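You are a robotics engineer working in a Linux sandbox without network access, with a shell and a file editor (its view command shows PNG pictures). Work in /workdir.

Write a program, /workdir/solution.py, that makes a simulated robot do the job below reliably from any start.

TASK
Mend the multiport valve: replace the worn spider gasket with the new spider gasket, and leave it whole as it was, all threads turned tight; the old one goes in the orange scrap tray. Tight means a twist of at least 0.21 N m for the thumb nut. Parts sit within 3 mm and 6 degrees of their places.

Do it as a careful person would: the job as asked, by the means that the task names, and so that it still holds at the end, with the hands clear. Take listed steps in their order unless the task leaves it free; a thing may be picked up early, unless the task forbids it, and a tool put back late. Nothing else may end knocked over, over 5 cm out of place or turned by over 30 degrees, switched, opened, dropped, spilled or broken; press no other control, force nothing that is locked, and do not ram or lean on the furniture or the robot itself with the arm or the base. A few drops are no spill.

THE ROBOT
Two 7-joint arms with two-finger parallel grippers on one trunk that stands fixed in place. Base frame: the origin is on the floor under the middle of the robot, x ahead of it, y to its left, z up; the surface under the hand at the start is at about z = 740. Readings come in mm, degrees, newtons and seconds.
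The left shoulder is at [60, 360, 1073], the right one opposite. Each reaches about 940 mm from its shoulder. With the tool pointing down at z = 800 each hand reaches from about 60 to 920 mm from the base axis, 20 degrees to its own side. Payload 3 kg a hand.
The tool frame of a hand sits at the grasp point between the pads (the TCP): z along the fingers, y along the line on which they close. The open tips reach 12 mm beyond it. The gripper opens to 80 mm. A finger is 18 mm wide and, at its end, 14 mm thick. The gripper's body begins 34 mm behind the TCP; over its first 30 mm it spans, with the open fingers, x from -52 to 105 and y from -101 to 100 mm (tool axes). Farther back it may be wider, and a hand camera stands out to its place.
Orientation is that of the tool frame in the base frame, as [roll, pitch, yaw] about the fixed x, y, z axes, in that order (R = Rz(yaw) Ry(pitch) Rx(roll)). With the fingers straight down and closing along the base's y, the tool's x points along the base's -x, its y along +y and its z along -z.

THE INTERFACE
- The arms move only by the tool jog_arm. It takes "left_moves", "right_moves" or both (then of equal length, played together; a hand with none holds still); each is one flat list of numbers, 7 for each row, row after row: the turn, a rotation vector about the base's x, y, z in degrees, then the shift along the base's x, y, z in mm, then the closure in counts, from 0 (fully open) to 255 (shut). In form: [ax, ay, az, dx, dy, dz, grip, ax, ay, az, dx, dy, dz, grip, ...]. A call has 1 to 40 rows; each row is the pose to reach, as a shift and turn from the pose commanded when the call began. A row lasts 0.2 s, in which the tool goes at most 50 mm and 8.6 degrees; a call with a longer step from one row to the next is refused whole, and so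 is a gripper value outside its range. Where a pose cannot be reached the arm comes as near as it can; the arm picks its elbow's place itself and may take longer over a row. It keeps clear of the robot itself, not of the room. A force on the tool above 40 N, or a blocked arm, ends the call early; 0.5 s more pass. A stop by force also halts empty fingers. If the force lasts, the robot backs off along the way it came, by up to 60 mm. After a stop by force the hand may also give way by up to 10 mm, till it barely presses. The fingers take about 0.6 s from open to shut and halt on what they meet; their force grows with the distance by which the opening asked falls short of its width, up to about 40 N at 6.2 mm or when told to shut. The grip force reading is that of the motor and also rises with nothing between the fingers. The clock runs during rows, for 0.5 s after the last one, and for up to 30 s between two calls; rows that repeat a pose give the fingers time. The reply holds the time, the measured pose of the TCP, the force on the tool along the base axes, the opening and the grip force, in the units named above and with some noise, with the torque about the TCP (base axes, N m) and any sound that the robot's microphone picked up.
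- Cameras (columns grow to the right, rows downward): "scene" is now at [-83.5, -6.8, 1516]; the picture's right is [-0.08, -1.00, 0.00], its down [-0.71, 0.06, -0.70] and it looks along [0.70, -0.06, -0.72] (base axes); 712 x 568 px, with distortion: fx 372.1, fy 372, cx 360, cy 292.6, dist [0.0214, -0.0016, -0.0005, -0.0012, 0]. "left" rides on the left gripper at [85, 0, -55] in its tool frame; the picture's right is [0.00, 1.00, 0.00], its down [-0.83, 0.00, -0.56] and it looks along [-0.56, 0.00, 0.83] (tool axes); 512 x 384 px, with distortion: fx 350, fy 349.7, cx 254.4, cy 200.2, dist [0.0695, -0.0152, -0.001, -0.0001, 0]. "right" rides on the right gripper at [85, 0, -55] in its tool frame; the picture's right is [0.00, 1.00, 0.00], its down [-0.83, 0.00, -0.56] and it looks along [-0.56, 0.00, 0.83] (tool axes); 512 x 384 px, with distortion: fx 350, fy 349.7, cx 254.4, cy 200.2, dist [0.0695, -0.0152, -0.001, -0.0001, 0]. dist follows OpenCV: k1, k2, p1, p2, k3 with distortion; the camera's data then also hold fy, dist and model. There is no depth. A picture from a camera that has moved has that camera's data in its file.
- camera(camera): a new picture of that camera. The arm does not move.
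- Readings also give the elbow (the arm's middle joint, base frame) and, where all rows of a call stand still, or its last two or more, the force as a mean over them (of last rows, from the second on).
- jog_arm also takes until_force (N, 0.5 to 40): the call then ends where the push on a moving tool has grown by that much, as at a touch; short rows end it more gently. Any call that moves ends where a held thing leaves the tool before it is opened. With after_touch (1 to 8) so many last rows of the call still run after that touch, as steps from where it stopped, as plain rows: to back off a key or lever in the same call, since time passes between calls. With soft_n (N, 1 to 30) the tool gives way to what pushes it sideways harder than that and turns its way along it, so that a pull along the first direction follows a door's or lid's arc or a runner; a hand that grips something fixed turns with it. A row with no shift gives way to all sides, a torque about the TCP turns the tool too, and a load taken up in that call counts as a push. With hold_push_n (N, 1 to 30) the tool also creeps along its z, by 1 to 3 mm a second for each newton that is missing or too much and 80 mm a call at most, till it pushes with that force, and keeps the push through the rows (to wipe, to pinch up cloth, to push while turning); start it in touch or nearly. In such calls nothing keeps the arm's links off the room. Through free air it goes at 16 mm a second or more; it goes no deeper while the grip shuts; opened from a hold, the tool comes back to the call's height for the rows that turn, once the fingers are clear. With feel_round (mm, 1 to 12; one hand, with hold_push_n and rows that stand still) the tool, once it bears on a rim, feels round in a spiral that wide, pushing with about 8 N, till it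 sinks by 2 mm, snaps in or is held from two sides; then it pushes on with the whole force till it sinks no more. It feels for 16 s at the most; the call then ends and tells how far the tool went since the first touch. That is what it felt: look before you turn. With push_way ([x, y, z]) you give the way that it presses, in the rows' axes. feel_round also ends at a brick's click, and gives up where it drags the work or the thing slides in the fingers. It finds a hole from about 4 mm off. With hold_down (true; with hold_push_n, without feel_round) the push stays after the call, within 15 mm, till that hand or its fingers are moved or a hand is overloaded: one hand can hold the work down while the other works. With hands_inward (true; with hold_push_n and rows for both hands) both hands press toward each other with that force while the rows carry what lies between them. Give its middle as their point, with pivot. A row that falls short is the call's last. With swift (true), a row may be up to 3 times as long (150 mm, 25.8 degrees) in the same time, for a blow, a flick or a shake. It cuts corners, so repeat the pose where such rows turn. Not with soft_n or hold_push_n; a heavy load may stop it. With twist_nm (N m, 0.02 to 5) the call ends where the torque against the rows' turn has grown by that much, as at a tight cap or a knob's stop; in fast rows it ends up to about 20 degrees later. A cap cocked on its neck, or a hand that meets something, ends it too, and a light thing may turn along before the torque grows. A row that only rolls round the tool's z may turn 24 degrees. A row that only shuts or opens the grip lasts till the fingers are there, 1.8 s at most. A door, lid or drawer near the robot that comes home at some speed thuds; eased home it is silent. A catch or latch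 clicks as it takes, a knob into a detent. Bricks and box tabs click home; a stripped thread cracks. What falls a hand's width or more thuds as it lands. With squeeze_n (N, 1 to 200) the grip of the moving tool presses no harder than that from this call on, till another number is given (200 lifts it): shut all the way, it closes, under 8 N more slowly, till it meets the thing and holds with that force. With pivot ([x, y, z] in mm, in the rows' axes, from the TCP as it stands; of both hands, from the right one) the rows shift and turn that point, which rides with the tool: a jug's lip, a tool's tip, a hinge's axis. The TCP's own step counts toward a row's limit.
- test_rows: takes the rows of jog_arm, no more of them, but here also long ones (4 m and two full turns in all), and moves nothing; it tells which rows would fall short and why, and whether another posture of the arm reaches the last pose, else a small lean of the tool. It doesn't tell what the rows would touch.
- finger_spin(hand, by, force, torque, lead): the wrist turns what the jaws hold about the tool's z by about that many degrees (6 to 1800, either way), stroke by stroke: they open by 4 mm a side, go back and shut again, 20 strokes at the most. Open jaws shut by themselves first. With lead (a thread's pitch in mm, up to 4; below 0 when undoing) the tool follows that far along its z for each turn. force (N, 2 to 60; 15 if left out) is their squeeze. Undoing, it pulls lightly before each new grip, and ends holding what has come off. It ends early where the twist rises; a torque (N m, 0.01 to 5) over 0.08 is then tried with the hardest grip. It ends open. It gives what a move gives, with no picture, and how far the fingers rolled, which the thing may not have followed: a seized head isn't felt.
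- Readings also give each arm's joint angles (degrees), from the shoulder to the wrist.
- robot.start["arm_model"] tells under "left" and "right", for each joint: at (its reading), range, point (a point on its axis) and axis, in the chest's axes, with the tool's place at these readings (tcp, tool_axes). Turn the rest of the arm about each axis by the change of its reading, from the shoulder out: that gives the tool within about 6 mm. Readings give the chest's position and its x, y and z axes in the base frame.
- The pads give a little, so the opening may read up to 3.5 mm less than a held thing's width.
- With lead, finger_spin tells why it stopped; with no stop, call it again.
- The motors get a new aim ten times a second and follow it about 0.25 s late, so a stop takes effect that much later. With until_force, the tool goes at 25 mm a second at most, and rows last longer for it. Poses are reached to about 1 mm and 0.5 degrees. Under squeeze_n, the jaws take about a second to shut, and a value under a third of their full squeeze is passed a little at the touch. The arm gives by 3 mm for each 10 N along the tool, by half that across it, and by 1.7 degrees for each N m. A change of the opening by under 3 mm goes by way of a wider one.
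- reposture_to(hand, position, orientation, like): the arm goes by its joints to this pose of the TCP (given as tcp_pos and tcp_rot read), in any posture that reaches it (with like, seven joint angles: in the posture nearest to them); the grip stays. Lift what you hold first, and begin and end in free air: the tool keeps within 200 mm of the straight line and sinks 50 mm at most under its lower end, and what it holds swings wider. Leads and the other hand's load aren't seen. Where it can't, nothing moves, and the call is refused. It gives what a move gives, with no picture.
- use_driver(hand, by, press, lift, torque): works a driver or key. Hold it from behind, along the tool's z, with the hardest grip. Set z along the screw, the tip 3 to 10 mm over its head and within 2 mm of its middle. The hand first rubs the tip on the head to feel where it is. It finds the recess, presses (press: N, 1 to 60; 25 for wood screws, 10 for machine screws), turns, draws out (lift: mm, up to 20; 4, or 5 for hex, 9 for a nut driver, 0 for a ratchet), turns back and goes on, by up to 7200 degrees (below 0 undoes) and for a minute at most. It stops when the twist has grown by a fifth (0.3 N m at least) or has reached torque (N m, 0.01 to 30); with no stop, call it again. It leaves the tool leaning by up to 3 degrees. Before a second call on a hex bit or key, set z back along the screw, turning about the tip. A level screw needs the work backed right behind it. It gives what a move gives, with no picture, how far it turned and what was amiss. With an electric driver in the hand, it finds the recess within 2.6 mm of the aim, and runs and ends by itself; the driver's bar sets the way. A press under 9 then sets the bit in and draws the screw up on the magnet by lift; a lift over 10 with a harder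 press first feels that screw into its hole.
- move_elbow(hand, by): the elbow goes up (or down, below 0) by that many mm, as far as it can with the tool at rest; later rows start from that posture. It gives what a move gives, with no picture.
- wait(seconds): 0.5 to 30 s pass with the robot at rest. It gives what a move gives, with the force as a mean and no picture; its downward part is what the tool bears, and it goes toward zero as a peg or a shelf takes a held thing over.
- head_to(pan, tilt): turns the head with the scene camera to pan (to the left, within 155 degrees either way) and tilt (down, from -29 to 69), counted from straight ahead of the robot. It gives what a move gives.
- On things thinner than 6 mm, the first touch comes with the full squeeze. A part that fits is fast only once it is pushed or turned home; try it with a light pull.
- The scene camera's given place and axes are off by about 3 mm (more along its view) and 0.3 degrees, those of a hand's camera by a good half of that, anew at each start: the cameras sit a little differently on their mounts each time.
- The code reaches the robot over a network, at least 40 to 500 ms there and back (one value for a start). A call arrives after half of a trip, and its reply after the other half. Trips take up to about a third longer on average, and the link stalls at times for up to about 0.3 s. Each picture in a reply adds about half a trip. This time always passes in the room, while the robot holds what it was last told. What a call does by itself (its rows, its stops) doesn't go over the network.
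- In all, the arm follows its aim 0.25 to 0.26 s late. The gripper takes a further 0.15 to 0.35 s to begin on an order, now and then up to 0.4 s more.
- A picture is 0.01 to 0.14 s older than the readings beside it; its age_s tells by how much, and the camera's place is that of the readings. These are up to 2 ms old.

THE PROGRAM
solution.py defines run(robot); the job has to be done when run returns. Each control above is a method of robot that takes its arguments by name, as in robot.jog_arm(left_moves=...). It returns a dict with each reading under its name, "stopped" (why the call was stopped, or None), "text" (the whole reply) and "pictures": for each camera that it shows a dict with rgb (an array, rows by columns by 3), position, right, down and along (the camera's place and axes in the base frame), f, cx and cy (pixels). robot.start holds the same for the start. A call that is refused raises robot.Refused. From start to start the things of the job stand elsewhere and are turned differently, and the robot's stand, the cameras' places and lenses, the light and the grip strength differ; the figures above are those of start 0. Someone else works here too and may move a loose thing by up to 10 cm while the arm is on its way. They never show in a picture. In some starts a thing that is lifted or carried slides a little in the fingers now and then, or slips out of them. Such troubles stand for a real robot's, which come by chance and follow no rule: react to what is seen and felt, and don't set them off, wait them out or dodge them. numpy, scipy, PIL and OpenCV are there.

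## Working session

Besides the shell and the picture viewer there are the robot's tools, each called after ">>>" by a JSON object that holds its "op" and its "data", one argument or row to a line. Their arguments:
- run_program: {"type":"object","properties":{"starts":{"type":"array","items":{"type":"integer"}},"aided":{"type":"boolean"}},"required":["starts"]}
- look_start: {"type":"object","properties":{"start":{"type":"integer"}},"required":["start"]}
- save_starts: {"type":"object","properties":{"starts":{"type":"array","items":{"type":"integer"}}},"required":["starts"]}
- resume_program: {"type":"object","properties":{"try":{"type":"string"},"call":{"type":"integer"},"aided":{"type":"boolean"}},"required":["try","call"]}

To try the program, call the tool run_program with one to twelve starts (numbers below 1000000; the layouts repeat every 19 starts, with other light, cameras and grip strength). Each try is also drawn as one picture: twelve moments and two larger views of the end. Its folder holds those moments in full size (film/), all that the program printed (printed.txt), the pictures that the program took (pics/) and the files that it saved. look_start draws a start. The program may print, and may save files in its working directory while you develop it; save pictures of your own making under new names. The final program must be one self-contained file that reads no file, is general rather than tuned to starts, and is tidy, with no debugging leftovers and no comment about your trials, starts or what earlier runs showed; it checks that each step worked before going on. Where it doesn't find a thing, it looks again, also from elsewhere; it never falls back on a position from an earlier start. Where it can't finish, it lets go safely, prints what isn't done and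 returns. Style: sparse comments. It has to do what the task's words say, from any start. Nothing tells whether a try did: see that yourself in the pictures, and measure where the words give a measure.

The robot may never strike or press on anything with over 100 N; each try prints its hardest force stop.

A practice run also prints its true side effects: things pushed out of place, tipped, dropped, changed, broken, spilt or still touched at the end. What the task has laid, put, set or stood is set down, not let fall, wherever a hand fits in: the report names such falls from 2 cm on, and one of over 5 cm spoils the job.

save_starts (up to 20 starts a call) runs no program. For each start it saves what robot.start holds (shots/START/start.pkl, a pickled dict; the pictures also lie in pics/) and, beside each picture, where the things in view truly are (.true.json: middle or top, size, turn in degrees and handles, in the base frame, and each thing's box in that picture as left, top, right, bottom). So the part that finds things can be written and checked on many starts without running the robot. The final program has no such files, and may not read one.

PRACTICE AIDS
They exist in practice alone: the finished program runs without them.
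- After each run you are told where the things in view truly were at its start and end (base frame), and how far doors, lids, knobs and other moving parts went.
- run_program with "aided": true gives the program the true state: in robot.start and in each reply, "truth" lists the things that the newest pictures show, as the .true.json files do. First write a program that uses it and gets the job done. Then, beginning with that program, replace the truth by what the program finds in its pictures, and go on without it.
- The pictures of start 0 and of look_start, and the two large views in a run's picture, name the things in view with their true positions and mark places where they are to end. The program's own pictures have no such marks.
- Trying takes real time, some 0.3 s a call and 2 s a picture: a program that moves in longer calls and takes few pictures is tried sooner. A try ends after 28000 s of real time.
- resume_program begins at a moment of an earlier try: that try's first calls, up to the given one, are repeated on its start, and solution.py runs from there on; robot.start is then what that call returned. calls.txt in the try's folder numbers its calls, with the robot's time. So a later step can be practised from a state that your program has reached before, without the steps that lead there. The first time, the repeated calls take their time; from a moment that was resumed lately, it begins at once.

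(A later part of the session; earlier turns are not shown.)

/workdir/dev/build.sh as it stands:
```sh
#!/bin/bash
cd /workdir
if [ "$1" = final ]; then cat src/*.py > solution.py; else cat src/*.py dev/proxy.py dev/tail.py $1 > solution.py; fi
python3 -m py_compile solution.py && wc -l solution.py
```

```bash
cd /workdir; sed -n 1,420p src/e_job.py
```

```text
# ---------------------------------------------------------------- the bench

class Bench:
    """What stands where, and how to look and move among it."""

    def __init__(self, robot):
        self.robot = robot
        self.left, self.right = Arm(robot, 'left'), Arm(robot, 'right')
        self.out = None
        self.scene_mount = np.zeros(6)
        self.valve, self.table = None, 740.0
        self.places = self.brink = self.room = None
        self.fixtures, self.things = np.array([(0, 0, 5000, self.table + 200)]), []

    def posts(self, but=None, wander=0.0):
        """All that may be in the way, the table first; what is loose is widened by wander."""
        held = (self.left.load, self.right.load, but)
        return np.vstack([self.fixtures] + [placed(t.posts, t.pose) + (0, 0, 0 if t.fitted else wander, 0)
                                            for t in self.things if t not in held])

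    def bring_out(self, arm):
        if self.out not in (None, arm):
            self.withdraw(self.out)
        self.out = arm

    def withdraw(self, arm):
        self.out = arm
        self.travel(arm, tool_at((310, 540 * arm.sign, 1020)), None if arm.load else 80)
        self.out = None

    def route(self, arm, T):
        """Waypoints up, across and down to a tool pose, over all that is in between. A load is kept low."""
        start, end = np.array([*arm.p, arm.yaw, arm.lean]), np.hstack(arm.aim(T))
        if flat(end - start) < 15 and flat((end - start)[3:]) < 12:
            return np.array([start, [*start[:2], max(start[2], end[2]), *start[3:]], end])
        way = [start, end]
        if abs(end[3] - start[3]) > 40 and min(start[4], end[4]) < -15:
            inner = (start + end)[:2] / 2 - arm.shoulder[:2]
            inner = arm.shoulder[:2] + inner * min(1, 700 / flat(inner))
            way[1:1] = [np.array([*inner, 0, yaw, 0]) for yaw in (start[3], end[3])]
        way = np.vstack([np.linspace(a, b, 20, endpoint=False) for a, b in zip(way, way[1:])] + [end])
        posts, bulk, needed = self.posts(wander=100), arm.bulk, []
        for x, y, _, yaw, lean in way:
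            points = apply(tool_at((x, y, 0), yaw, lean), bulk)
            needed.append((posts[:, 3] - points[:, 2:])[beside(points, posts) < 20].max())
        if arm.load:
            needed = np.ceil(maximum_filter1d(needed, 3) / 5) * 5 + 18
            way[:, 2] = np.minimum(np.maximum.accumulate(needed.clip(start[2])),
                                   np.maximum.accumulate(needed.clip(end[2])[::-1])[::-1])
        else:
            way[:, 2] = np.linspace(*np.maximum((start[2], end[2]), max(needed) + 15), len(way))
        bends = np.r_[True, np.abs(np.diff(way, 2, axis=0)).max(1) > 1e-6, True]
        return np.vstack([start, way[bends], end])

    def travel(self, arm, T, jaws=None):
        self.bring_out(arm)
        if arm.is_wound_up and not arm.load:
            self.follow_route(arm, arm.home)
            arm.unwind()
        self.follow_route(arm, T, jaws)

    def follow_route(self, arm, T, jaws=None):
        way, rows = self.route(arm, T), []
        for i, (last, point) in enumerate(zip(way, way[1:])):
            if np.abs(point - last).max() > 1e-6:
                rows = arm.leg(rows, point[:3], *point[3:], step=30 if arm.load else 45, rest=1)
            if i == 0 and jaws not in (None, arm.jaws):
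                rows = arm.leg(rows or arm.leg([]), jaws=jaws)
        if not arm.play(arm.leg(rows)):
            raise Mishap(f'the {arm.side} hand has met something on its way')

    def scene(self, pan, tilt):
        self.robot.head_to(pan=pan, tilt=tilt)
        return View(self.robot.camera(camera='scene')['pictures']['scene'], self.scene_mount)

    def look(self, arm, target, distance=230, turn=0.0, leans=(0, 12, 24)):
        """A hand picture of a point, from the nearest clear place that the arm reaches, or None."""
        for more in (0, 40, 80, 130):
            for lean in leans:
                T = arm.viewpoint(target, distance + more, arm.bearing(target) + turn, lean)
                if arm.spare(T) > 3 and clearance(apply(T, arm.bulk), self.posts()) > 20:
                    self.travel(arm, T, None if arm.load else 80)
                    return arm.snap()
        return None

    def is_other(self, thing, pose):
        others = [t for t in self.things if type(t) is type(thing) and t is not thing]
        return any(np.linalg.norm(t.middle(t.pose) - t.middle(pose)) < 24 for t in others)

    def spot(self, view, thing, guess):
        """The upright thing's pose in a view, as near to guess as may be, or None."""
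        x, y, z = guess[:3, 3]
        for level in (z, self.table) if z > self.table + 2 else (self.table,):
            guesses = turned(pose_at((x, y, level)), range(0, thing.symmetry, 6))
            found = search(view, thing.outline, guesses, 130, count=4)
            found = [fit([view], thing.outline, pose, thing.slack) for pose, _ in found]
            found = [pose for pose, share in found if share > thing.sure and not self.is_other(thing, pose)]
            if found:
                return min(found, key=lambda pose: apart(pose, guess))
        return None

    def glimpses(self, view, thing, level, count):
        """Where the scene camera may show the thing."""
        guesses = turned(pose_at((750, 0, level)), range(0, thing.symmetry, 9))
        found = search(view, thing.outline, guesses, 650, 2.5, count)
        return [pose for pose, _ in found if not self.is_other(thing, pose)]

    def leads(self, thing, level):
        """Places to look for a thing, the likeliest first."""
        last = thing.pose
        yield last
        yield from (pose_at(polar(170, angle)) @ last for angle in (0, 180, 60, 120, 240, 300))
        for pan, tilt in ((0, 48), (25, 48), (-25, 48)):
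            if self.out:
                self.withdraw(self.out)
            yield from self.glimpses(self.scene(pan, tilt), thing, level, 3)

    def locate(self, arm, thing, leads):
        """Finds a thing that stands upright; gives the view that shows it."""
        for guess in leads:
            for _ in range(3):
                view = self.look(arm, apply(guess, (0, 0, 15)))
                pose = view and self.spot(view, thing, guess)
                if pose is None:
                    break
                if apart(pose, guess) < 35:
                    thing.pose = pose
                    return view
                guess = pose
        raise Mishap(f'the {thing.name} is not seen where it was')

    def nearest(self, part, p):
        """The arms in the order in which they suit a place."""
        return sorted((self.left, self.right), key=lambda arm: flat(p - arm.shoulder) - 150 * (arm is part.arm))

    def find(self, part):
        """Finds a part however it lies, from a view straight down and one aslant."""
        for guess in self.leads(part, self.table):
            floor = np.append(guess[:2, 3], self.table)
            arm, posts = self.nearest(part, floor)[0], self.posts(but=part)
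            turn = 0 if flat(floor - arm.shoulder) < 620 else 180
            view = self.look(arm, floor, 380, turn, (-30, -40))
            top = min(posts[beside(floor[None], posts)[0] < 200, 3].max(), self.table + 140)
            found = sorted(sightings(view, part, floor, top), key=lambda match: -match[1]) if view else []
            found = [pose for pose, share in found if share > 0.4 and not self.is_other(part, pose)][:6]
            for turn in (0, -70, 70, 140) if found else ():
                aslant = self.look(arm, part.middle(found[0]), 210, -arm.sign * turn)
                fits = [fit_freely([view, aslant], part, pose) for pose in found] if aslant else []
                pose, share = max(fits, key=lambda match: match[1], default=(None, 0))
                if share > part.plain and not self.is_other(part, pose):
                    part.pose = pose
                    return
        raise Impasse(f'the {part.name} is not found')

    def tour(self, arm, pose, stops):
        """Pictures of the valve from several sides."""
        views = [self.look(arm, apply(pose, (0, 0, height)), distance, -arm.sign * turn)
                 for height, distance, turn in stops]
        return [view for view in views if view]

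    def calibrate(self, arm, views, pose, slack):
        """Fits the valve and the place of the hand's camera together."""
        pose, share = fit(views, VALVE, pose, slack, mounts=[arm.mount]) if views else (pose, 0)
        if share < 0.55:
            raise Mishap('the valve is not seen clearly')
        return pose

    def touch(self, arm, p):
        """The height of the top near p, felt with the shut fingers."""
        self.travel(arm, tool_at(p + UP * 22, arm.bearing(p)), 0)
        if arm.go(p + UP * 4, step=1, until_force=4):
            raise Mishap('the fingers feel nothing where they should')
        height = arm.p[2] - 12
        arm.go(p + UP * 25)
        return height

    def survey(self):
        """Finds the valve and what stands round it; gives the arm that is nearer and the scene."""
        for arm in (self.left, self.right):
            self.withdraw(arm)
        guesses = turned(pose_at((750, 0, self.table)), range(0, 360, 8))
        for pan, tilt in ((0, 48), (25, 48), (-25, 48), (0, 60)):
            scene = self.scene(pan, tilt)
            [(rough, score)] = search(scene, VALVE, guesses, 650, 3)
            if score > 0.4:
                break
        else:
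            raise Mishap('the valve is not found')
        guesses = turned(pose_at(rough[:3, 3] + (200, 0, 0)), range(-40, 41, 4))
        [(leaflet, score)] = search(scene, LEAFLET, guesses, 300, 4)
        leaflet, _ = fit([scene], LEAFLET, leaflet, (8, 8, 0.5, 0.01, 0.01, 5), reaches=(5, 3, 2.5))
        standing = placed(LEAFLET_POSTS if score > 0.35 else [], leaflet)
        self.fixtures = np.vstack([(0, 0, 5000, self.table), standing, placed([(0, 0, 120, 165)], rough)])

        near, far = (self.left, self.right) if rough[1, 3] > 0 else (self.right, self.left)
        views = self.tour(near, rough, [(110, 280, -40)])
        if not views:
            raise Mishap('the valve is out of reach')
        [(pose, _)] = search(views[0], VALVE, turned(rough, range(-12, 13, 3)), 50)
        pose, _ = fit(views, VALVE, pose, (5, 5, 10, 0.01, 0.01, 3))
        views += self.tour(near, pose, [(150, 150, turn) for turn in (-90, 180, 90, 0)])
        pose = self.calibrate(near, views, pose, (5, 5, 8, 0.01, 0.01, 3))
        pose[2, 3] = self.touch(near, apply(pose, polar(STUD_CIRCLE, 125 * near.sign, NUT_TOP))) - NUT_TOP
        pose = self.calibrate(near, views, pose, (5, 5, 0.1, 0.01, 0.01, 3))
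        self.calibrate(far, self.tour(far, pose, [(110, 240, -35), (110, 300, 0), (110, 240, 35)]), pose, (0.01,) * 6)

        self.valve, self.table = pose, pose[2, 3]
        shift = pose[:3, 3] - rough[:3, 3]
        self.scene_mount[:3] += scene.given[:3, :3].T @ shift
        self.fixtures = np.vstack([(0, 0, 5000, self.table), placed(standing, pose_at(shift)),
                                   placed(BODY_POSTS, pose)])
        self.chart(scene)
        return near, scene

    def chart(self, scene, half=900, cell=5):
        """Notes the bare places on the table, the room round each and how far it is from the edge."""
        centre, ticks = self.valve[:3, 3], np.arange(-half, half + 1, cell)
        warm, seen = scene.overhead('warm', centre, half, cell)
        red, _ = scene.overhead('red', centre, half, cell)
        x, y = np.meshgrid(ticks, ticks)
        ring = seen & (np.abs(np.hypot(x, y) - 150) < 8) & (x < 0)
        bare = seen & (warm > 0.5 * np.median(warm[ring])) & (red < np.median(red[ring]) + 0.15)
        _, patches = cv2.connectedComponents(bare.astype(np.uint8))
        top = np.argwhere(np.isin(patches, patches[ring & bare]))[:, ::-1].astype(np.int32)
        top = cv2.fillConvexPoly(np.zeros(bare.shape, np.uint8), cv2.convexHull(top), 1)
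        room = cv2.distanceTransform(bare & cv2.erode(top, np.ones((13, 13))), cv2.DIST_L2, 5) * cell
        roomy = (room > 25) & (x % 10 == 0) & (y % 10 == 0)
        self.places = np.dstack([x, y, 0 * x])[roomy] + centre
        self.room, self.brink = (RegularGridInterpolator((ticks + centre[0], ticks + centre[1]), grid.T.astype(float),
                                                         bounds_error=False, fill_value=0)
                                 for grid in (room, cv2.distanceTransform(top, cv2.DIST_L2, 5) * cell))


# ---------------------------------------------------------------- places and grips

class Planner(Bench):
    """Where parts can go and how the hands can take them."""
    chance = np.random.default_rng(0)

    def stance(self, part, pose, grip, margin=0.0):
        """Of a part's equal poses, the one that its arm takes best with this grip, and its merit."""
        others = self.posts(but=part)
        around = others[others[:, 3] > pose[2, 3] + 2]
        options = []
        for P in turned(pose, range(0, 360, part.symmetry)):
            T = P @ grip
            least, unhandy = part.arm.ease(T)
            if least > margin:
                least = min(least, clearance(apply(T, fingers(part.jaws)), around) - 3,
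                            clearance(part.arm.body(T), np.vstack([others, placed(part.posts, P)])) - 3)
            least -= margin
            options.append((least if least <= 0 else 100 + min(least, 10) - unhandy, P))
        return max(options, key=lambda option: option[0])

    def shun(self, part):
        """Strikes out the places round the one where a held part has met something."""
        self.places = self.places[np.linalg.norm((self.places - self.out.p)[:, :2], axis=1) > part.radius + 40]

    def best_grip(self, part):
        """The best usual grip on a part where it stands that also serves at its goal: merit, pose, grip."""
        options = []
        for place, yaw in part.grips:
            for lean in part.leans:
                grip = tool_at(place, yaw, lean)
                merit, pose = self.stance(part, part.pose, grip)
                if part.goal is not None:
                    merit = min(merit, self.stance(part, part.goal, grip)[0])
                options.append((merit - abs(lean) if merit > 0 else merit, pose, grip))
        return max(options, key=lambda option: option[0])

    def choose_grip(self, part):
        merit, part.pose, part.grip = self.best_grip(part)
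        if merit <= 0:
            raise Mishap(f'the hand cannot get at the {part.name}')

    def handy_places(self, part):
        """The places that the part's arm reaches; first those near its seat and far from the edge."""
        reach = np.linalg.norm((self.places - part.arm.shoulder)[:, :2], axis=1)
        cost = np.linalg.norm(self.places - part.seat[:3, 3], axis=1)
        cost += 3 * (reach - 730).clip(0) + 4 * (150 - self.brink(self.places[:, :2])).clip(0)
        return self.places[[i for i in np.argsort(cost) if reach[i] < 785]]

    def berth(self, part, grip, taken, margin):
        """The handiest place where the part and the hand have room, as a pose and a footprint."""
        places, footprint = self.handy_places(part), part.posts + [(0, 0, 22, 0)]
        for turn in turned(pose_at(0, yaw_of(self.valve)), part.parked):
            free = places
            for x, y, r, _ in placed(footprint, turn):
                points = free + (x, y, 0)
                free = free[np.minimum(self.room(points[:, :2]), beside(points, taken).min(1)) > r + margin]
            for place in free[:300]:
                merit, pose = self.stance(part, pose_at(place) @ turn, grip, margin=10)
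                if merit > 0:
                    return pose, placed(footprint, pose)
        return None, None

    def vacancy(self, part):
        """A bare place for the part that leaves room for those still to come off; what rolls chooses first."""
        coming = [t for t in self.things if t.fitted and t is not part and not isinstance(t, Gasket)]
        queue = sorted([part] + coming, key=lambda other: -other.size)
        nuts_first = sorted(queue, key=lambda other: not isinstance(other, Nut))
        for wanted in (nuts_first, queue, [other for other in queue if other.size >= part.size], [part]):
            for margins in ((35, 22, 10), (22, 10), (10,)):
                taken, plan = self.posts(but=part)[1:], {}
                for other in wanted:
                    grip = part.grip if other is part else tool_at(*other.grips[0])
                    berths = (self.berth(other, grip, taken, margin) for margin in margins)
                    plan[other], footprint = next((b for b in berths if b[0] is not None), (None, None))
                    if footprint is None:
                        break
                    taken = np.vstack([taken, footprint])
                else:
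                    return plan[part]
        return None

    def choose_berth(self, part):
        """Where a part is to wait; the other arm takes over if its own has no room for it."""
        for arm in sorted((self.left, self.right), key=lambda arm: arm is not part.arm):
            part.arm = arm
            merit, part.pose, part.grip = self.best_grip(part)
            berth = self.vacancy(part) if merit > 0 else None
            if berth is not None:
                return berth
        raise Mishap(f'there is no room for the {part.name}')

    def first_reached(self, arm, options):
        """The best of (merit, tool pose, ...) that the arm gets to, or None."""
        for option in sorted(options, key=lambda option: -option[0])[:20]:
            self.bring_out(arm)
            if arm.reaches(self.route(arm, option[1])[1:]):
                return option
        return None

    def pickups(self, arm, part):
        """Ways to take a part however it lies: merit, tool pose, opening and grip."""
        posts = self.posts(but=part)
        posts = posts[beside(apply(part.pose, part.hull), posts).min(0) < 170]
        lifts = np.arange(0, part.hull[:, 2].max() / 4, 1.5)[:7]
        strays = sorted(product(part.twists, part.shoves, lifts), key=lambda s: np.abs(s).sum())
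        for grip in part.holds() if len(part.balked) < 3 else ():
            exact = part.pose @ grip
            p, yaw, lean = arm.aim(exact)
            if abs(exact[2, 1]) > 0.5 or not -56 < lean < 30 or part.clearance(apply(exact, HAND)) < 1:
                continue
            tip = lean_of(grip) if abs(grip[2, 1]) < 0.5 else 180
            worth = -100 * (not -61 < tip < 46) - abs(tip) / 3 - max(abs(tip) - 120, 0)
            worth -= abs(lean) / 4 + 40 * abs(exact[2, 1])
            worth -= 60 * sum(np.allclose(exact[:3, :3], T[:3, :3], atol=0.4) for T in part.balked)
            for turn, shove, lift in strays:
                T = tool_at(p + UP * lift, yaw + turn, lean) @ pose_at((0, shove, 0))
                (spare, unhandy), jaws = arm.ease(T), min(part.jaws + 8 + 2 * abs(shove), 80)
                if spare < 4:
                    continue
                free = min(clearance(apply(T, fingers(jaws)), posts), clearance(arm.body(T), posts) - 3)
                if free > 0.3:
                    merit = worth - abs(turn) - abs(shove) - lift + min(free, spare - 4, 8) - unhandy
                    yield merit + self.chance.normal(0, 3), T, jaws, grip @ pose_at(exact[2, :3] * lift)
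                    break

    def strokes(self, arm, part, wanted):
        """Those of the wanted strokes for which the hand and the part have room: merit, tool pose, opening, shift."""
        posts, hull = self.posts(but=part), apply(part.pose, part.hull)
        posts = posts[beside(hull, posts).min(0) < 230]
        walls = posts[1:][posts[1:, 3] > hull[:, 2].min() + 8]

        def room(shift):
            return beside(hull + shift, walls).min(1, initial=60).mean()

        def worth(shift):
            end = part.middle(part.pose) + shift
            return room(shift) - max(flat(end - arm.shoulder) - 700, 0) - max(100 - self.brink(end[:2])[0], 0)

        def is_free(T, jaws, way):
            hand = np.vstack([arm.body(T), apply(T, fingers(jaws))])
            return (all(arm.spare(pose_at(s) @ T) > 4 and clearance(hand + s, posts) > 2 for s in way)
                    and part.clearance(apply(T, HAND)) > 3 and arm.ease(T)[0] > 4)

        options, ranked = [], [(worth(shift) + self.chance.normal(0, 3), shift, hands) for shift, hands in wanted]
        for merit, shift, hands in sorted(ranked, key=lambda stroke: -stroke[0]):
            way = np.linspace(0, shift, 5)
            if len(options) < 30 and min(map(room, way)) > min(room(0) - 1, 25):
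                options += [(merit - abs(lean_of(T)) / 4 - jaws / 10 - arm.ease(T)[1], T, jaws, shift)
                            for T, jaws in islice((hand for hand in hands if is_free(*hand, way)), 15)]
        return options

    def layings(self, arm, part, place):
        """Ways to put the load on a place, upright if the hand can, else with its top toward its arm."""
        posts, tips = self.posts()[1:], fingers(part.jaws + 8)
        for lean in {0, arm.lean, *np.clip(lean_of(part.grip), -45, (10, 20, 28, 34))}:
            for yaw in range(0, 360, 15):
                T = tool_at(0, yaw, lean)
                hull = apply(T @ inv(part.grip), part.hull)
                T[:3, 3] = place - (*hull[:, :2].mean(0), hull[:, 2].min())
                pose, hull = T @ inv(part.grip), hull + T[:3, 3]
                hand = np.vstack([arm.body(T) - UP * 3, apply(T, tips) + UP * 3])
                spare, unhandy = arm.ease(T)
                if (spare < 5 or hand[:, 2].min() < self.table or self.room(hull[:, :2]).min() <= 0
                        or clearance(np.vstack([hand, hull]), posts) < 8):
                    continue
                if tilt_of(pose) < 45:
                    amiss = 2 * tilt_of(pose) + abs(wrap(yaw_of(pose) - yaw_of(self.valve), part.symmetry)) / 8
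                else:
                    amiss = 120 + abs(tilt_of(pose) - 82) + 40 * pose[:3, 2] @ polar(1, arm.bearing(place))
                    amiss += np.ptp(hull[:, 2])
                yield self.chance.normal(0, 2) - amiss - unhandy, T

    def setdowns(self, arm, part):
        """Ways to put the load on a roomy place: merit and tool pose."""
        places, options = self.places, []
        free = np.minimum(self.room(places[:, :2]) + 20, beside(places, self.posts()[1:]).min(1)).clip(0, 140)
        reach = np.array([np.linalg.norm((places - a.shoulder)[:, :2], axis=1) for a in (arm, part.arm)])
        worth = free / 3 - np.linalg.norm(places - arm.p, axis=1) / 20
        worth -= (reach.max(0) - 730).clip(0) / 2 + (150 - self.brink(places[:, :2])).clip(0) / 3
        order = [i for i in np.argsort(-worth) if free[i] > part.radius + 8 and reach[0, i] < 800][:500]
        for i in order[::len(order) // 80 + 1]:
            options += [(worth[i] + merit, T) for merit, T in self.layings(arm, part, places[i])]
            if len(options) > 400:
                break
```

```bash
cd /workdir; sed -n 421,900p src/e_job.py
```

```text
        return options


# ---------------------------------------------------------------- handling

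class Hands(Planner):
    """Taking, setting down, fitting and turning."""
    TWIST = 0.36

    def descend(self, arm, part, T, short):
        """Lowers the open fingers round a part; they may stop short by so much."""
        arm.settle(raised(T, part.top + 22 - T[2, 3]))
        arm.go(T[:3, 3], step=4, until_force=5)
        if arm.p[2] > T[2, 3] + short:
            raise Mishap(f'the fingers have landed on something at the {part.name}')

    def reach_for(self, part):
        """Brings the open fingers round a part, after a last look from close by if it stands loose."""
        arm = part.arm
        view = None if part.fitted else self.locate(arm, part, [part.pose])
        self.choose_grip(part)
        T = part.pose @ part.grip
        self.travel(arm, raised(T, part.top + 22 - T[2, 3]), part.jaws)
        if view:
            close = arm.snap()
            pose, share = fit([close], part.outline, part.pose, part.slack)
            if share < 0.5 or apart(pose, part.pose) > 6:
                raise Mishap(f'the {part.name} is no longer where it was')
            part.pose, _ = fit([view, close], part.outline, pose, part.slack, reaches=(2.5, 2.5))
        self.descend(arm, part, part.pose @ part.grip, 2.5)

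    def check_hold(self, arm, part, play=2.5):
        if abs(arm.opening - part.width) > play:
            raise Mishap(f'the fingers have missed the {part.name}')

    def lift(self, arm, part, height):
        start = arm.p
        arm.load, part.fitted, part.astray, part.balked = part, False, 1, []
        top = start + UP * height
        if not arm.rises(top, step=5, until_force=15) and not arm.rises(top, step=3, soft_n=2):
            arm.go(start, step=2, until_force=5)
            self.release(arm)
            raise Mishap(f'the {part.name} is stuck')

    def take(self, part):
        arm = part.arm
        arm.set_jaws(0)
        self.check_hold(arm, part)
        if isinstance(part, Nut) and part.fitted:
            self.unscrew(arm, part)
        self.lift(arm, part, part.entry + 8 if part.fitted else 20)

    def release(self, arm):
        part = arm.unload()
        arm.set_jaws(arm.opening + part.jaws - part.width)

    def back_off(self, arm, part):
        arm.go(np.append(arm.p[:2], max(arm.p[2], part.top) + 22), step=10)

    def regard(self, arm):
        """Sees how the load sits in the fingers now."""
        part, view = arm.load, arm.snap()
        model, best, most = part.outline_held(), None, 0.25
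        for x, z, tip in ((0, 0, 0), (5, 0, 0), (-5, 0, 0), (0, 6, 0), (0, -6, 0), (0, 14, 0), (0, 0, 7), (0, 0, -7)):
            start = view.tool @ nudge([x, 0, z, 0, tip, 0]) @ inv(part.grip)
            pose, share = fit([view], model, start, part.slide, view.tool, reaches=(20, 12, 7, 4, 2.5, 2.5))
            if share > most + 0.2:
                best, most = pose, share
        if best is not None:
            part.grip = inv(best) @ view.tool

    def hover(self, arm, goal, above, aside=0):
        """Brings the load over goal; gives the tool pose that has it there, level and true."""
        part = arm.load
        _, goal = self.stance(part, goal, part.grip)
        self.travel(arm, pose_at((0, aside * arm.sign, above)) @ goal @ part.grip)
        self.regard(arm)
        T = goal @ part.grip
        if aside:
            self.travel(arm, raised(T, above))
        return T

    def set_down(self, arm, goal):
        part = arm.load
        p, yaw, lean = arm.aim(self.hover(arm, goal, 25))
        rows = arm.leg(arm.leg([], p + UP * 10, yaw, lean, step=5, turn=3), p - UP * 10, step=2)
        if arm.play(rows, until_force=3.5) or arm.p[2] > p[2] + 6:
            self.shun(part)
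            raise Mishap(f'the {part.name} has not come down where it should')
        self.release(arm)
        part.pose = levelled(part.pose, goal[2, 3])
        self.back_off(arm, part)

    def sink(self, arm, part, T):
        """Lowers the load toward tool pose T, feeling for the way in; tells whether it got there."""
        for _ in range(3):
            arm.go(np.append(arm.p[:2], T[2, 3] - 5), step=2, until_force=5)
            gap = arm.p[2] - T[2, 3]
            if gap < 1.8:
                break
            arm.go(rest=2, hold_push_n=9, feel_round=4, push_way=[0, 0, -1])
            if arm.p[2] - T[2, 3] > gap - 1.5:
                break
        return -3 < arm.p[2] - T[2, 3] < part.leeway[1]

    def seat(self, arm, part):
        for _ in range(3):
            T = self.hover(arm, part.seat, part.entry + 24, part.aside)
            ready = raised(T, part.entry + 4)
            if arm.go(*arm.aim(ready), step=5, rest=1, until_force=6):
                arm.settle(ready)
            if self.sink(arm, part, T):
                break
            arm.go(np.append(arm.p[:2], T[2, 3] + part.entry + 8), step=5)
        else:
            raise Mishap(f'the {part.name} does not go home')
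        self.release(arm)
        part.pose, part.fitted = part.seat, True

    def inspect(self, arm, part):
        """Looks whether a part that has been let go sits in its place."""
        view, model, home = arm.snap(), part.outline_at(part.seat), raised(part.seat, -part.run)
        part.pose, share = fit([view], model, home, (3,) * 6, pose_at(part.middle(home)))
        if share < part.plain or not part.lies_at(part.seat):
            part.pose = home
            self.find(part)
        if not part.lies_at(part.seat):
            raise Mishap(f'the {part.name} does not sit right')
        part.pose = part.seat

    def swing(self, arm, p, lean):
        """The yaws between which the hand can turn a nut."""
        if abs(lean) < 15:
            return arm.yaw_range(p)
        back, posts = arm.bearing(p) - 180 * arm.sign, self.posts()
        poses = {yaw: tool_at(p, yaw, lean) for yaw in back + arm.sign * np.arange(-33, 46, 2)}
        yaws = [yaw for yaw, T in poses.items() if clearance(apply(T, HAND), posts) > 3 and arm.spare(T) > 6]
        if len(yaws) < 10:
            raise Mishap('the hand has no room to turn')
        return min(yaws), max(yaws)

    def regrip(self, arm, nut, p, yaw, lean, then=None):
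        """Lets go of a nut, takes it again at yaw and undoes it up to the yaw then."""
        pace, options = (23, {}) if abs(lean) < 15 else (16, {'swift': True})
        rows = arm.leg(arm.leg([], lean=lean), jaws=nut.jaws)
        rows = arm.leg(arm.leg(rows, p, yaw, turn=pace), jaws=0)
        if then is not None:
            rows = arm.leg(rows, p + UP * (then - yaw) / 360 * nut.pitch, then, turn=pace)
        if not arm.play(rows, **options) and abs(arm.yaw - yaw) > 3:
            raise Mishap(f'the hand has met something at the {nut.name}')
        self.check_hold(arm, nut)

    def unscrew(self, arm, nut):
        p, handy, lean = arm.aim(nut.pose @ nut.grip)
        low, high = self.swing(arm, p, lean)
        limit = min(nut.turned, 0) - nut.thread
        while nut.turned > limit:
            if nut.turned <= 0:
                self.regrip(arm, nut, p, handy, lean)
                if arm.rises(p + UP * 7, step=2, until_force=10):
                    nut.turned = 0
                    return
                arm.go(p)
            self.regrip(arm, nut, p, low, lean, then=high)
            nut.turned -= high - low
        raise Mishap(f'the {nut.name} does not come free')

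    def stands_twist(self, arm, nut, p, yaw, lean):
        """Turns a nut on in small steps; tells whether it bears the full twist at rest."""
        self.regrip(arm, nut, p, yaw, lean)
        for _ in range(13):
            arm.go(yaw=arm.yaw - 3, rest=3)
            nut.turned += 3
            if arm.reading('moment')[2] > self.TWIST:
                return True
        return False

    def screw(self, arm, nut):
        self.choose_grip(nut)
        p, _, lean = arm.aim(nut.pose @ nut.grip)
        if abs(lean - arm.lean) > 15:
            self.back_off(arm, nut)
            self.reach_for(nut)
        arm.go(p, lean=lean)
        low, high = self.swing(arm, p, lean)
        nut.turned = 0
        while nut.turned < 1.6 * nut.thread:
            self.regrip(arm, nut, p, high, lean)
            pace = 8 if abs(lean) > 15 else 23 if nut.turned < nut.thread - 700 else 12
            free = arm.go(p - UP * (high - low) / 360 * nut.pitch, low, turn=pace, twist_nm=self.TWIST)
            nut.turned += high - arm.yaw
            if not free and self.stands_twist(arm, nut, p, (low + high) / 2 + 20, lean):
                arm.set_jaws(nut.jaws)
                if nut.turned < 0.8 * nut.thread:
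                    raise Mishap(f'the {nut.name} jams on its way down')
                return
        raise Mishap(f'the {nut.name} does not get tight')

    def lay(self, arm):
        """Sets the load down on a free place, or where it is if there is none."""
        part = arm.load
        for _ in range(3):
            option = self.first_reached(arm, self.setdowns(arm, part))
            level = option[1][2, 3] if option else self.table + 25
            if option:
                self.travel(arm, raised(option[1], 25))
            arm.go(np.append(arm.p[:2], level - 15), step=2, until_force=3.5)
            if not option or arm.p[2] < level + 10:
                break
            self.shun(part)
        self.release(arm)
        self.back_off(arm, part)

    def free_hand(self):
        arm = self.out
        if arm and arm.load:
            self.lay(arm)
        elif arm:
            arm.set_jaws(arm.opening + 14)
            arm.go(arm.p + UP * 30, step=10)

    def look_round(self, part):
        """Sees where the loose things near a part are now."""
        for other in self.things:
            if other is not part and not other.fitted and apart(other.pose, part.pose) < 250:
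                view = self.look(self.out, apply(other.pose, (0, 0, 15)))
                pose = view and self.spot(view, other, other.pose)
                if pose is not None:
                    other.pose = pose

    def pick_up(self, arm, part, T, jaws, grip):
        part.grip = grip
        part.balked.append(part.pose @ grip)
        self.travel(arm, raised(T, part.top + 22 - T[2, 3]), jaws)
        self.descend(arm, part, T, 6)
        arm.set_jaws(0)
        self.check_hold(arm, part, 0.35 * part.width)
        self.lift(arm, part, part.entry + 8)

    def stroke(self, arm, part, T, jaws, shift):
        """Lowers the fingers at a part and draws them along; if they land on it, they press lightly."""
        over, part.balked = raised(T, part.top + 22 - T[2, 3]), []
        self.travel(arm, over, jaws)
        arm.settle(over)
        if arm.go(T[:3, 3], step=2, until_force=3):
            arm.go(arm.p + shift, step=3, until_force=10)
        else:
            arm.go(arm.p + shift, step=2, rest=5, hold_push_n=6, push_way=[0, 0, -1])
        self.back_off(arm, part)

    def tackle(self, part):
        """Rolls a part over, or else picks it up, or else draws it into the open."""
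        means = [(self.stroke, lambda arm: self.strokes(arm, part, part.rolls())),
                 (self.pick_up, lambda arm: self.pickups(arm, part)),
                 (self.stroke, lambda arm: self.strokes(arm, part, part.drags()))]
        for (action, ways), arm in product(means, self.nearest(part, part.pose[:3, 3])):
            option = self.first_reached(arm, ways(arm))
            if option:
                return action(arm, part, *option[1:])
        part.balked = []
        raise Mishap(f'the hands cannot get at the {part.name}')

    def rescue(self, part):
        """Finds a part that has gone astray and brings it to where the work can go on with it."""
        for _ in range(6):
            self.find(part)
            self.look_round(part)
            seated, height = pose_at(part.seat[:3, 3], yaw_of(part.pose)), part.pose[2, 3] - self.table
            part.fitted = part.lies_at(seated)
            standing = levelled(part.pose, self.table + (height if 2.5 < height < 40 else 0))
            if part.fitted or part.lies_at(standing) and part.astray < 3:
                part.pose = seated if part.fitted else standing
                if self.best_grip(part)[0] > 0:
                    return
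            self.tackle(part)
            if part.arm.load and isinstance(part, Gasket) and self.stance(part, part.goal, part.grip)[0] > 0:
                return
            if self.out.load:
                self.lay(self.out)
        raise Mishap(f'the {part.name} cannot be stood up')


# ---------------------------------------------------------------- the job

class Job(Hands):
    def __init__(self, robot):
        super().__init__(robot)
        self.handle, self.cover, self.rotor = Handle('handle'), Cover('cover'), Rotor('rotor')
        self.nuts = [Nut(f'thumb nut {i + 1}') for i in range(len(NUT_ANGLES))]
        self.worn, self.new, self.tray = Gasket('worn gasket'), Gasket('new gasket'), Tray('scrap tray')
        above = [self.handle, *self.nuts, self.cover, self.rotor]
        self.steps = [(self.take_off, part) for part in above] + [(self.scrap, self.worn)]
        self.steps += [(self.put_on, part) for part in [self.new] + above[::-1]]

    def prepare(self):
        self.things = []
        near, scene = self.survey()
        offsets = dict(zip(self.nuts, [polar(STUD_CIRCLE, a) for a in NUT_ANGLES]))
        for part in (self.handle, *self.nuts, self.cover, self.rotor, self.worn):
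            part.pose = part.seat = self.valve @ pose_at(offsets.get(part, 0) + UP * part.level)
            part.arm, part.fitted = near, True
            self.things.append(part)
        for nut, angle in zip(self.nuts[1:], NUT_ANGLES[1:]):
            arm = self.left if angle > 0 else self.right
            if arm.spare(nut.seat @ tool_at(*nut.grips[0])) > 20:
                nut.arm = arm
        self.handle.pose = self.handle.seat @ nudge([0, 0, 0.3, 0, -3, 0])
        self.tray.pose = self.worn.goal = self.glimpses(scene, self.tray, self.table, 1)[0]
        self.things.append(self.tray)
        self.new.pose = self.glimpses(scene, self.new, self.table + 20, 1)[0]
        for part, place in ((self.worn, self.tray.pose), (self.new, self.new.pose)):
            part.arm = self.left if place[1, 3] > self.valve[1, 3] else self.right
        self.locate(self.new.arm, self.new, self.leads(self.new, self.table + 20))
        self.new.seat = self.worn.seat
        self.fixtures = np.vstack([self.fixtures, placed(BOARD_POSTS, self.new.pose)])
        self.things.append(self.new)

    def take_off(self, part):
        berth = self.choose_berth(part)
        self.reach_for(part)
        self.take(part)
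        self.set_down(part.arm, berth)

    def is_scrapped(self, part):
        self.locate(part.arm, self.tray, self.leads(self.tray, self.table))
        self.locate(part.arm, part, [part.pose])
        inside = (inv(self.tray.pose) @ part.pose)[:3, 3]
        return np.abs(inside[:2]).max() < 25 and inside[2] < self.tray.floor + 6

    def scrap(self, part):
        if not part.arm.load:
            self.locate(part.arm, self.tray, self.leads(self.tray, self.table))
            part.goal = pose_at(apply(self.tray.pose, UP * self.tray.floor), yaw_of(self.valve))
            self.reach_for(part)
            self.take(part)
        self.set_down(part.arm, part.goal)
        if not self.is_scrapped(part):
            raise Mishap(f'the {part.name} is not in the tray')

    def put_on(self, part):
        part.goal = part.seat
        if not part.arm.load:
            self.reach_for(part)
            self.take(part)
        self.seat(part.arm, part)
        if isinstance(part, Nut):
            self.screw(part.arm, part)
        self.back_off(part.arm, part)
        self.inspect(part.arm, part)

    def attempt(self, step, part):
        if part.astray:
            self.rescue(part)
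        part.astray += 1
        step(part)
        part.astray = 0

    def persist(self, tries, action, *arguments):
        for i in range(tries):
            try:
                if i:
                    self.free_hand()
                return action(*arguments)
            except (Mishap, self.robot.Refused) as trouble:
                print(f'Trouble: {trouble}.')
        raise Impasse('the trouble keeps coming back')

    def clear_away(self):
        if self.out:
            self.free_hand()
            self.withdraw(self.out)

    def work(self):
        self.persist(3, self.prepare)
        while self.steps:
            self.persist(8, self.attempt, *self.steps[0])
            del self.steps[0]


def run(robot):
    job = Job(robot)
    try:
        job.work()
    except Impasse as impasse:
        undone = [f"{step.__name__.replace('_', ' ')} the {part.name}" for step, part in job.steps]
        print(f"Stopped: {impasse}. Not done: {', '.join(undone)}.")
    try:
        job.persist(4, job.clear_away)
    except Impasse:
        print('Not done: the hands are not clear.')
```

```bash
cd /workdir; dev/build.sh final; awk 'length>120' solution.py | wc -l; python3 -m pyflakes solution.py 2>&1 | head; cp solution.py old/solution_045.py
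```

```text
1636 solution.py
0
python3.13: No module named pyflakes
```

>>> {"op": "run_program", "data": {
  "starts": [760,761,762,763,764,765,766,767,768,769,770,771]
}}

```text
start 760: the program ran to its end; ended at 983 s after 337 calls; force stops 0; side effects: none; picture: runs/044_start760/film.png
truly, at the start (base frame, mm): new spider gasket middle [660.0, -496.0, 763.0], turned -120.0 degrees; valve cover middle [696.0, -110.0, 851.0], turned -90.0 degrees; valve handle middle [644.0, -110.0, 887.0], turned -90.0 degrees; thumb nut middle [772.0, -110.0, 853.0], turned -90.0 degrees; thumb nut middle [627.0, -35.0, 853.0], turned -90.0 degrees; thumb nut middle [627.0, -185.0, 853.0], turned -90.0 degrees; scrap top [700.0, 290.0, 744.0], turned -90.0 degrees; orange scrap tray middle [700.0, 290.0, 752.0], turned -90.0 degrees; gasket board middle [660.0, -496.0, 750.0], turned -120.0 degrees
truly, at the end (base frame, mm): valve cover middle [696.0, -110.0, 851.0], turned -90.0 degrees; valve handle middle [643.0, -110.0, 888.0], turned -90.0 degrees; thumb nut middle [772.0, -110.0, 853.0], turned 110.0 degrees; thumb nut middle [627.0, -35.0, 853.0], turned 102.0 degrees; thumb nut middle [627.0, -185.0, 853.0], turned 115.0 degrees; worn spider gasket middle [697.0, 289.0, 747.0], turned -90.0 degrees; scrap top [700.0, 290.0, 744.0], turned -90.0 degrees; gasket board middle [660.0, -495.0, 750.0], turned -121.0 degrees

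start 761: the program ran to its end; ended at 1033 s after 343 calls; force stops 0; side effects: none; picture: runs/044_start761/film.png
truly, at the start (base frame, mm): new spider gasket middle [686.0, -444.0, 763.0], turned -90.0 degrees; valve cover middle [696.0, -60.0, 851.0], turned -90.0 degrees; valve handle middle [644.0, -60.0, 887.0], turned -90.0 degrees; thumb nut middle [772.0, -60.0, 853.0], turned -90.0 degrees; thumb nut middle [627.0, 15.0, 853.0], turned -90.0 degrees; thumb nut middle [627.0, -136.0, 853.0], turned -90.0 degrees; scrap top [700.0, 340.0, 744.0], turned -90.0 degrees; orange scrap tray middle [700.0, 340.0, 752.0], turned -90.0 degrees
truly, at the end (base frame, mm): valve cover middle [698.0, -60.0, 851.0], turned -90.0 degrees; valve handle middle [645.0, -61.0, 888.0], turned -90.0 degrees; thumb nut middle [772.0, -60.0, 853.0], turned 99.0 degrees; thumb nut middle [627.0, 15.0, 853.0], turned 131.0 degrees; thumb nut middle [627.0, -136.0, 853.0], turned 104.0 degrees; worn spider gasket middle [699.0, 338.0, 747.0], turned -89.0 degrees; scrap top [701.0, 338.0, 744.0], turned -90.0 degrees

start 762: the program ran to its end; ended at 1120 s after 382 calls; force stops 0; side effects: none; picture: runs/044_start762/film.png
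truly, at the start (base frame, mm): new spider gasket middle [840.0, -532.0, 763.0], turned -65.0 degrees; valve cover middle [746.0, -110.0, 851.0], turned -90.0 degrees; valve handle middle [694.0, -110.0, 887.0], turned -90.0 degrees; thumb nut middle [822.0, -110.0, 853.0], turned -90.0 degrees; thumb nut middle [677.0, -35.0, 853.0], turned -90.0 degrees; thumb nut middle [677.0, -185.0, 853.0], turned -90.0 degrees; scrap top [750.0, 290.0, 744.0], turned -90.0 degrees; orange scrap tray middle [750.0, 290.0, 752.0], turned -90.0 degrees
truly, at the end (base frame, mm): valve cover middle [747.0, -109.0, 851.0], turned -90.0 degrees; valve handle middle [693.0, -109.0, 888.0], turned -90.0 degrees; thumb nut middle [822.0, -110.0, 853.0], turned 0.0 degrees; thumb nut middle [677.0, -35.0, 853.0], turned 117.0 degrees; thumb nut middle [677.0, -185.0, 853.0], turned 126.0 degrees; worn spider gasket middle [753.0, 291.0, 747.0], turned -90.0 degrees; scrap top [751.0, 291.0, 744.0], turned -90.0 degrees
Trouble: the thumb nut 3 has slipped out.
Trouble: the new gasket has slipped out.

start 763: the program ran to its end; ended at 1029 s after 342 calls; force stops 0; side effects: none; picture: runs/044_start763/film.png
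truly, at the start (base frame, mm): new spider gasket middle [662.0, -486.0, 763.0], turned -82.0 degrees; valve cover middle [696.0, -110.0, 851.0], turned -90.0 degrees; valve handle middle [644.0, -110.0, 887.0], turned -90.0 degrees; thumb nut middle [772.0, -110.0, 853.0], turned -90.0 degrees; thumb nut middle [627.0, -35.0, 853.0], turned -90.0 degrees; thumb nut middle [627.0, -186.0, 853.0], turned -90.0 degrees; scrap top [700.0, 290.0, 744.0], turned -90.0 degrees; orange scrap tray middle [700.0, 290.0, 752.0], turned -90.0 degrees
truly, at the end (base frame, mm): valve cover middle [697.0, -111.0, 851.0], turned -90.0 degrees; valve handle middle [644.0, -111.0, 888.0], turned -90.0 degrees; thumb nut middle [772.0, -110.0, 853.0], turned 118.0 degrees; thumb nut middle [627.0, -35.0, 853.0], turned 122.0 degrees; thumb nut middle [627.0, -186.0, 853.0], turned 104.0 degrees; worn spider gasket middle [701.0, 289.0, 747.0], turned -90.0 degrees; scrap top [700.0, 290.0, 744.0], turned -90.0 degrees

start 764: the program ran to its end; ended at 1256 s after 450 calls; force stops 0; side effects: none; picture: runs/044_start764/film.png
truly, at the start (base frame, mm): new spider gasket middle [814.0, -385.0, 763.0], turned -103.0 degrees; valve cover middle [796.0, -110.0, 851.0], turned -90.0 degrees; valve handle middle [744.0, -110.0, 887.0], turned -90.0 degrees; thumb nut middle [872.0, -110.0, 853.0], turned -90.0 degrees; thumb nut middle [727.0, -35.0, 853.0], turned -90.0 degrees; thumb nut middle [727.0, -186.0, 853.0], turned -90.0 degrees; scrap top [800.0, 290.0, 744.0], turned -90.0 degrees
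truly, at the end (base frame, mm): valve cover middle [797.0, -111.0, 851.0], turned -90.0 degrees; valve handle middle [744.0, -111.0, 888.0], turned -89.0 degrees; thumb nut middle [872.0, -110.0, 853.0], turned -39.0 degrees; thumb nut middle [727.0, -35.0, 853.0], turned 87.0 degrees; thumb nut middle [727.0, -186.0, 853.0], turned 113.0 degrees; worn spider gasket middle [800.0, 290.0, 747.0], turned -91.0 degrees; scrap top [801.0, 290.0, 744.0], turned -90.0 degrees
Trouble: the rotor does not sit right.

start 765: the program ran to its end; ended at 1264 s after 441 calls; force stops 0; side effects: none; picture: runs/044_start765/film.png
truly, at the start (base frame, mm): new spider gasket middle [797.0, -276.0, 763.0], turned -82.0 degrees; valve cover middle [797.0, 40.0, 851.0], turned -90.0 degrees; valve handle middle [744.0, 40.0, 887.0], turned -90.0 degrees; thumb nut middle [872.0, 40.0, 853.0], turned -90.0 degrees; thumb nut middle [727.0, 115.0, 853.0], turned -90.0 degrees; thumb nut middle [727.0, -36.0, 853.0], turned -90.0 degrees; scrap top [800.0, 440.0, 744.0], turned -90.0 degrees
truly, at the end (base frame, mm): valve cover middle [796.0, 40.0, 851.0], turned -90.0 degrees; valve handle middle [743.0, 40.0, 888.0], turned -90.0 degrees; thumb nut middle [872.0, 40.0, 853.0], turned -20.0 degrees; thumb nut middle [727.0, 115.0, 853.0], turned 107.0 degrees; thumb nut middle [727.0, -36.0, 853.0], turned 130.0 degrees; worn spider gasket middle [800.0, 439.0, 747.0], turned -18.0 degrees; scrap top [800.0, 440.0, 744.0], turned -90.0 degrees

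start 766: the program ran to its end; ended at 1156 s after 385 calls; force stops 0; side effects: none; picture: runs/044_start766/film.png
truly, at the start (base frame, mm): new spider gasket middle [837.0, -289.0, 763.0], turned -104.0 degrees; valve cover middle [697.0, 40.0, 851.0], turned -90.0 degrees; valve handle middle [644.0, 40.0, 887.0], turned -90.0 degrees; thumb nut middle [772.0, 40.0, 853.0], turned -90.0 degrees; thumb nut middle [627.0, 115.0, 853.0], turned -90.0 degrees; thumb nut middle [627.0, -36.0, 853.0], turned -90.0 degrees; scrap top [700.0, 440.0, 744.0], turned -90.0 degrees; gasket board middle [836.0, -289.0, 750.0], turned -104.0 degrees; orange scrap tray middle [700.0, 440.0, 752.0], turned -90.0 degrees
truly, at the end (base frame, mm): valve cover middle [696.0, 39.0, 851.0], turned -90.0 degrees; valve handle middle [643.0, 40.0, 888.0], turned -90.0 degrees; thumb nut middle [772.0, 40.0, 853.0], turned 106.0 degrees; thumb nut middle [627.0, 115.0, 853.0], turned 107.0 degrees; thumb nut middle [627.0, -36.0, 853.0], turned 82.0 degrees; worn spider gasket middle [701.0, 437.0, 747.0], turned -19.0 degrees; scrap top [700.0, 440.0, 744.0], turned -90.0 degrees
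Trouble: the thumb nut 3 is no longer where it was.
Trouble: the thumb nut 1 is stuck.

start 767: the program ran to its end; ended at 1201 s after 408 calls; force stops 0; side effects: none; picture: runs/044_start767/film.png
truly, at the start (base frame, mm): new spider gasket middle [688.0, -323.0, 763.0], turned -115.0 degrees; valve cover middle [747.0, 40.0, 851.0], turned -90.0 degrees; valve handle middle [694.0, 40.0, 887.0], turned -90.0 degrees; thumb nut middle [822.0, 40.0, 853.0], turned -90.0 degrees; thumb nut middle [677.0, 115.0, 853.0], turned -90.0 degrees; thumb nut middle [677.0, -36.0, 853.0], turned -90.0 degrees; scrap top [750.0, 440.0, 744.0], turned -90.0 degrees; gasket board middle [688.0, -322.0, 750.0], turned -115.0 degrees
truly, at the end (base frame, mm): valve cover middle [747.0, 40.0, 851.0], turned -90.0 degrees; valve handle middle [693.0, 39.0, 888.0], turned -89.0 degrees; thumb nut middle [822.0, 40.0, 853.0], turned 9.0 degrees; thumb nut middle [677.0, 115.0, 853.0], turned -163.0 degrees; thumb nut middle [677.0, -36.0, 853.0], turned 108.0 degrees; worn spider gasket middle [747.0, 439.0, 747.0], turned -18.0 degrees; scrap top [750.0, 440.0, 744.0], turned -90.0 degrees
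Trouble: the thumb nut 2 is no longer where it was.

start 768: the program ran to its end; ended at 1541 s after 430 calls; force stops 0; side effects: none; picture: runs/044_start768/film.png
truly, at the start (base frame, mm): new spider gasket middle [737.0, -301.0, 763.0], turned -76.0 degrees; valve cover middle [696.0, -10.0, 851.0], turned -90.0 degrees; valve handle middle [644.0, -10.0, 887.0], turned -90.0 degrees; thumb nut middle [772.0, -10.0, 853.0], turned -90.0 degrees; thumb nut middle [627.0, 65.0, 853.0], turned -90.0 degrees; thumb nut middle [627.0, -86.0, 853.0], turned -90.0 degrees; scrap top [700.0, 390.0, 744.0], turned -90.0 degrees; gasket board middle [736.0, -301.0, 750.0], turned -76.0 degrees; orange scrap tray middle [700.0, 390.0, 752.0], turned -90.0 degrees
truly, at the end (base frame, mm): valve cover middle [697.0, -9.0, 851.0], turned -90.0 degrees; valve handle middle [643.0, -10.0, 888.0], turned -89.0 degrees; thumb nut middle [772.0, -10.0, 853.0], turned 106.0 degrees; thumb nut middle [627.0, 65.0, 853.0], turned 113.0 degrees; thumb nut middle [627.0, -86.0, 853.0], turned 105.0 degrees; worn spider gasket middle [701.0, 390.0, 747.0], turned -18.0 degrees; scrap top [700.0, 390.0, 744.0], turned -90.0 degrees
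Trouble: the handle is no longer where it was.
Trouble: the handle does not sit right.
Trouble: the handle does not sit right.

start 769: the program ran to its end; ended at 1237 s after 409 calls; force stops 0; side effects: none; picture: runs/044_start769/film.png
truly, at the start (base frame, mm): new spider gasket middle [811.0, -410.0, 763.0], turned -78.0 degrees; valve cover middle [746.0, -110.0, 851.0], turned -90.0 degrees; valve handle middle [694.0, -110.0, 887.0], turned -90.0 degrees; thumb nut middle [822.0, -110.0, 853.0], turned -90.0 degrees; thumb nut middle [677.0, -35.0, 853.0], turned -90.0 degrees; thumb nut middle [677.0, -186.0, 853.0], turned -90.0 degrees; scrap top [750.0, 290.0, 744.0], turned -90.0 degrees; gasket board middle [810.0, -410.0, 750.0], turned -78.0 degrees
truly, at the end (base frame, mm): valve cover middle [746.0, -110.0, 851.0], turned -90.0 degrees; valve handle middle [694.0, -110.0, 888.0], turned -90.0 degrees; thumb nut middle [822.0, -110.0, 853.0], turned 120.0 degrees; thumb nut middle [677.0, -35.0, 853.0], turned 48.0 degrees; thumb nut middle [677.0, -186.0, 853.0], turned 122.0 degrees; worn spider gasket middle [749.0, 288.0, 747.0], turned -90.0 degrees; scrap top [750.0, 288.0, 744.0], turned -90.0 degrees

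start 770: the program ran to its end; ended at 840 s after 235 calls; force stops 0; side effects: none; picture: runs/044_start770/film.png
truly, at the start (base frame, mm): new spider gasket middle [743.0, -555.0, 763.0], turned -77.0 degrees; valve cover middle [696.0, -110.0, 851.0], turned -90.0 degrees; valve handle middle [644.0, -110.0, 887.0], turned -90.0 degrees; thumb nut middle [772.0, -110.0, 853.0], turned -90.0 degrees; thumb nut middle [627.0, -35.0, 853.0], turned -90.0 degrees; thumb nut middle [627.0, -186.0, 853.0], turned -90.0 degrees; scrap top [700.0, 290.0, 744.0], turned -90.0 degrees; orange scrap tray middle [700.0, 290.0, 752.0], turned -90.0 degrees
truly, at the end (base frame, mm): new spider gasket middle [744.0, -555.0, 763.0], turned -77.0 degrees; valve rotor middle [680.0, -111.0, 849.0], turned -90.0 degrees; coil spring middle [680.0, -110.0, 831.0], turned -90.0 degrees; valve cover middle [731.0, -384.0, 766.0], turned 101.0 degrees; valve handle middle [642.0, -699.0, 752.0], turned -90.0 degrees; thumb nut middle [648.0, 70.0, 757.0], turned 137.0 degrees; thumb nut middle [639.0, -290.0, 757.0], turned 136.0 degrees; scrap top [700.0, 290.0, 744.0], turned -90.0 degrees
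Trouble: the cover has slipped out.
Stopped: the cover is not found. Not done: take off the cover, take off the rotor, scrap the worn gasket, put on the new gasket, put on the rotor, put on the cover, put on the thumb nut 3, put on the thumb nut 2, put on the thumb nut 1, put on the handle.

start 771: the program ran to its end; ended at 2293 s after 635 calls; force stops 0; side effects: none; picture: runs/044_start771/film.png
truly, at the start (base frame, mm): new spider gasket middle [767.0, -448.0, 763.0], turned -60.0 degrees; valve cover middle [696.0, -60.0, 851.0], turned -90.0 degrees; valve handle middle [644.0, -60.0, 887.0], turned -90.0 degrees; thumb nut middle [772.0, -60.0, 853.0], turned -90.0 degrees; thumb nut middle [627.0, 15.0, 853.0], turned -90.0 degrees; thumb nut middle [627.0, -135.0, 853.0], turned -90.0 degrees; scrap top [700.0, 340.0, 744.0], turned -90.0 degrees; orange scrap tray middle [700.0, 340.0, 752.0], turned -90.0 degrees
truly, at the end (base frame, mm): valve cover middle [696.0, -60.0, 851.0], turned -90.0 degrees; valve handle middle [643.0, -60.0, 888.0], turned -90.0 degrees; thumb nut middle [772.0, -60.0, 853.0], turned 6.0 degrees; thumb nut middle [627.0, 15.0, 853.0], turned 130.0 degrees; thumb nut middle [627.0, -135.0, 853.0], turned 124.0 degrees; worn spider gasket middle [701.0, 342.0, 747.0], turned -90.0 degrees; scrap top [700.0, 340.0, 744.0], turned -90.0 degrees
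Trouble: the handle does not sit right.
Trouble: the handle has slipped out.
Trouble: the handle has slipped out.
Trouble: the handle does not sit right.
Trouble: the handle does not sit right.
Trouble: the handle does not sit right.
Trouble: the handle is no longer where it was.
Trouble: the handle does not sit right.
Stopped: the trouble keeps coming back. Not done: put on the handle.
```

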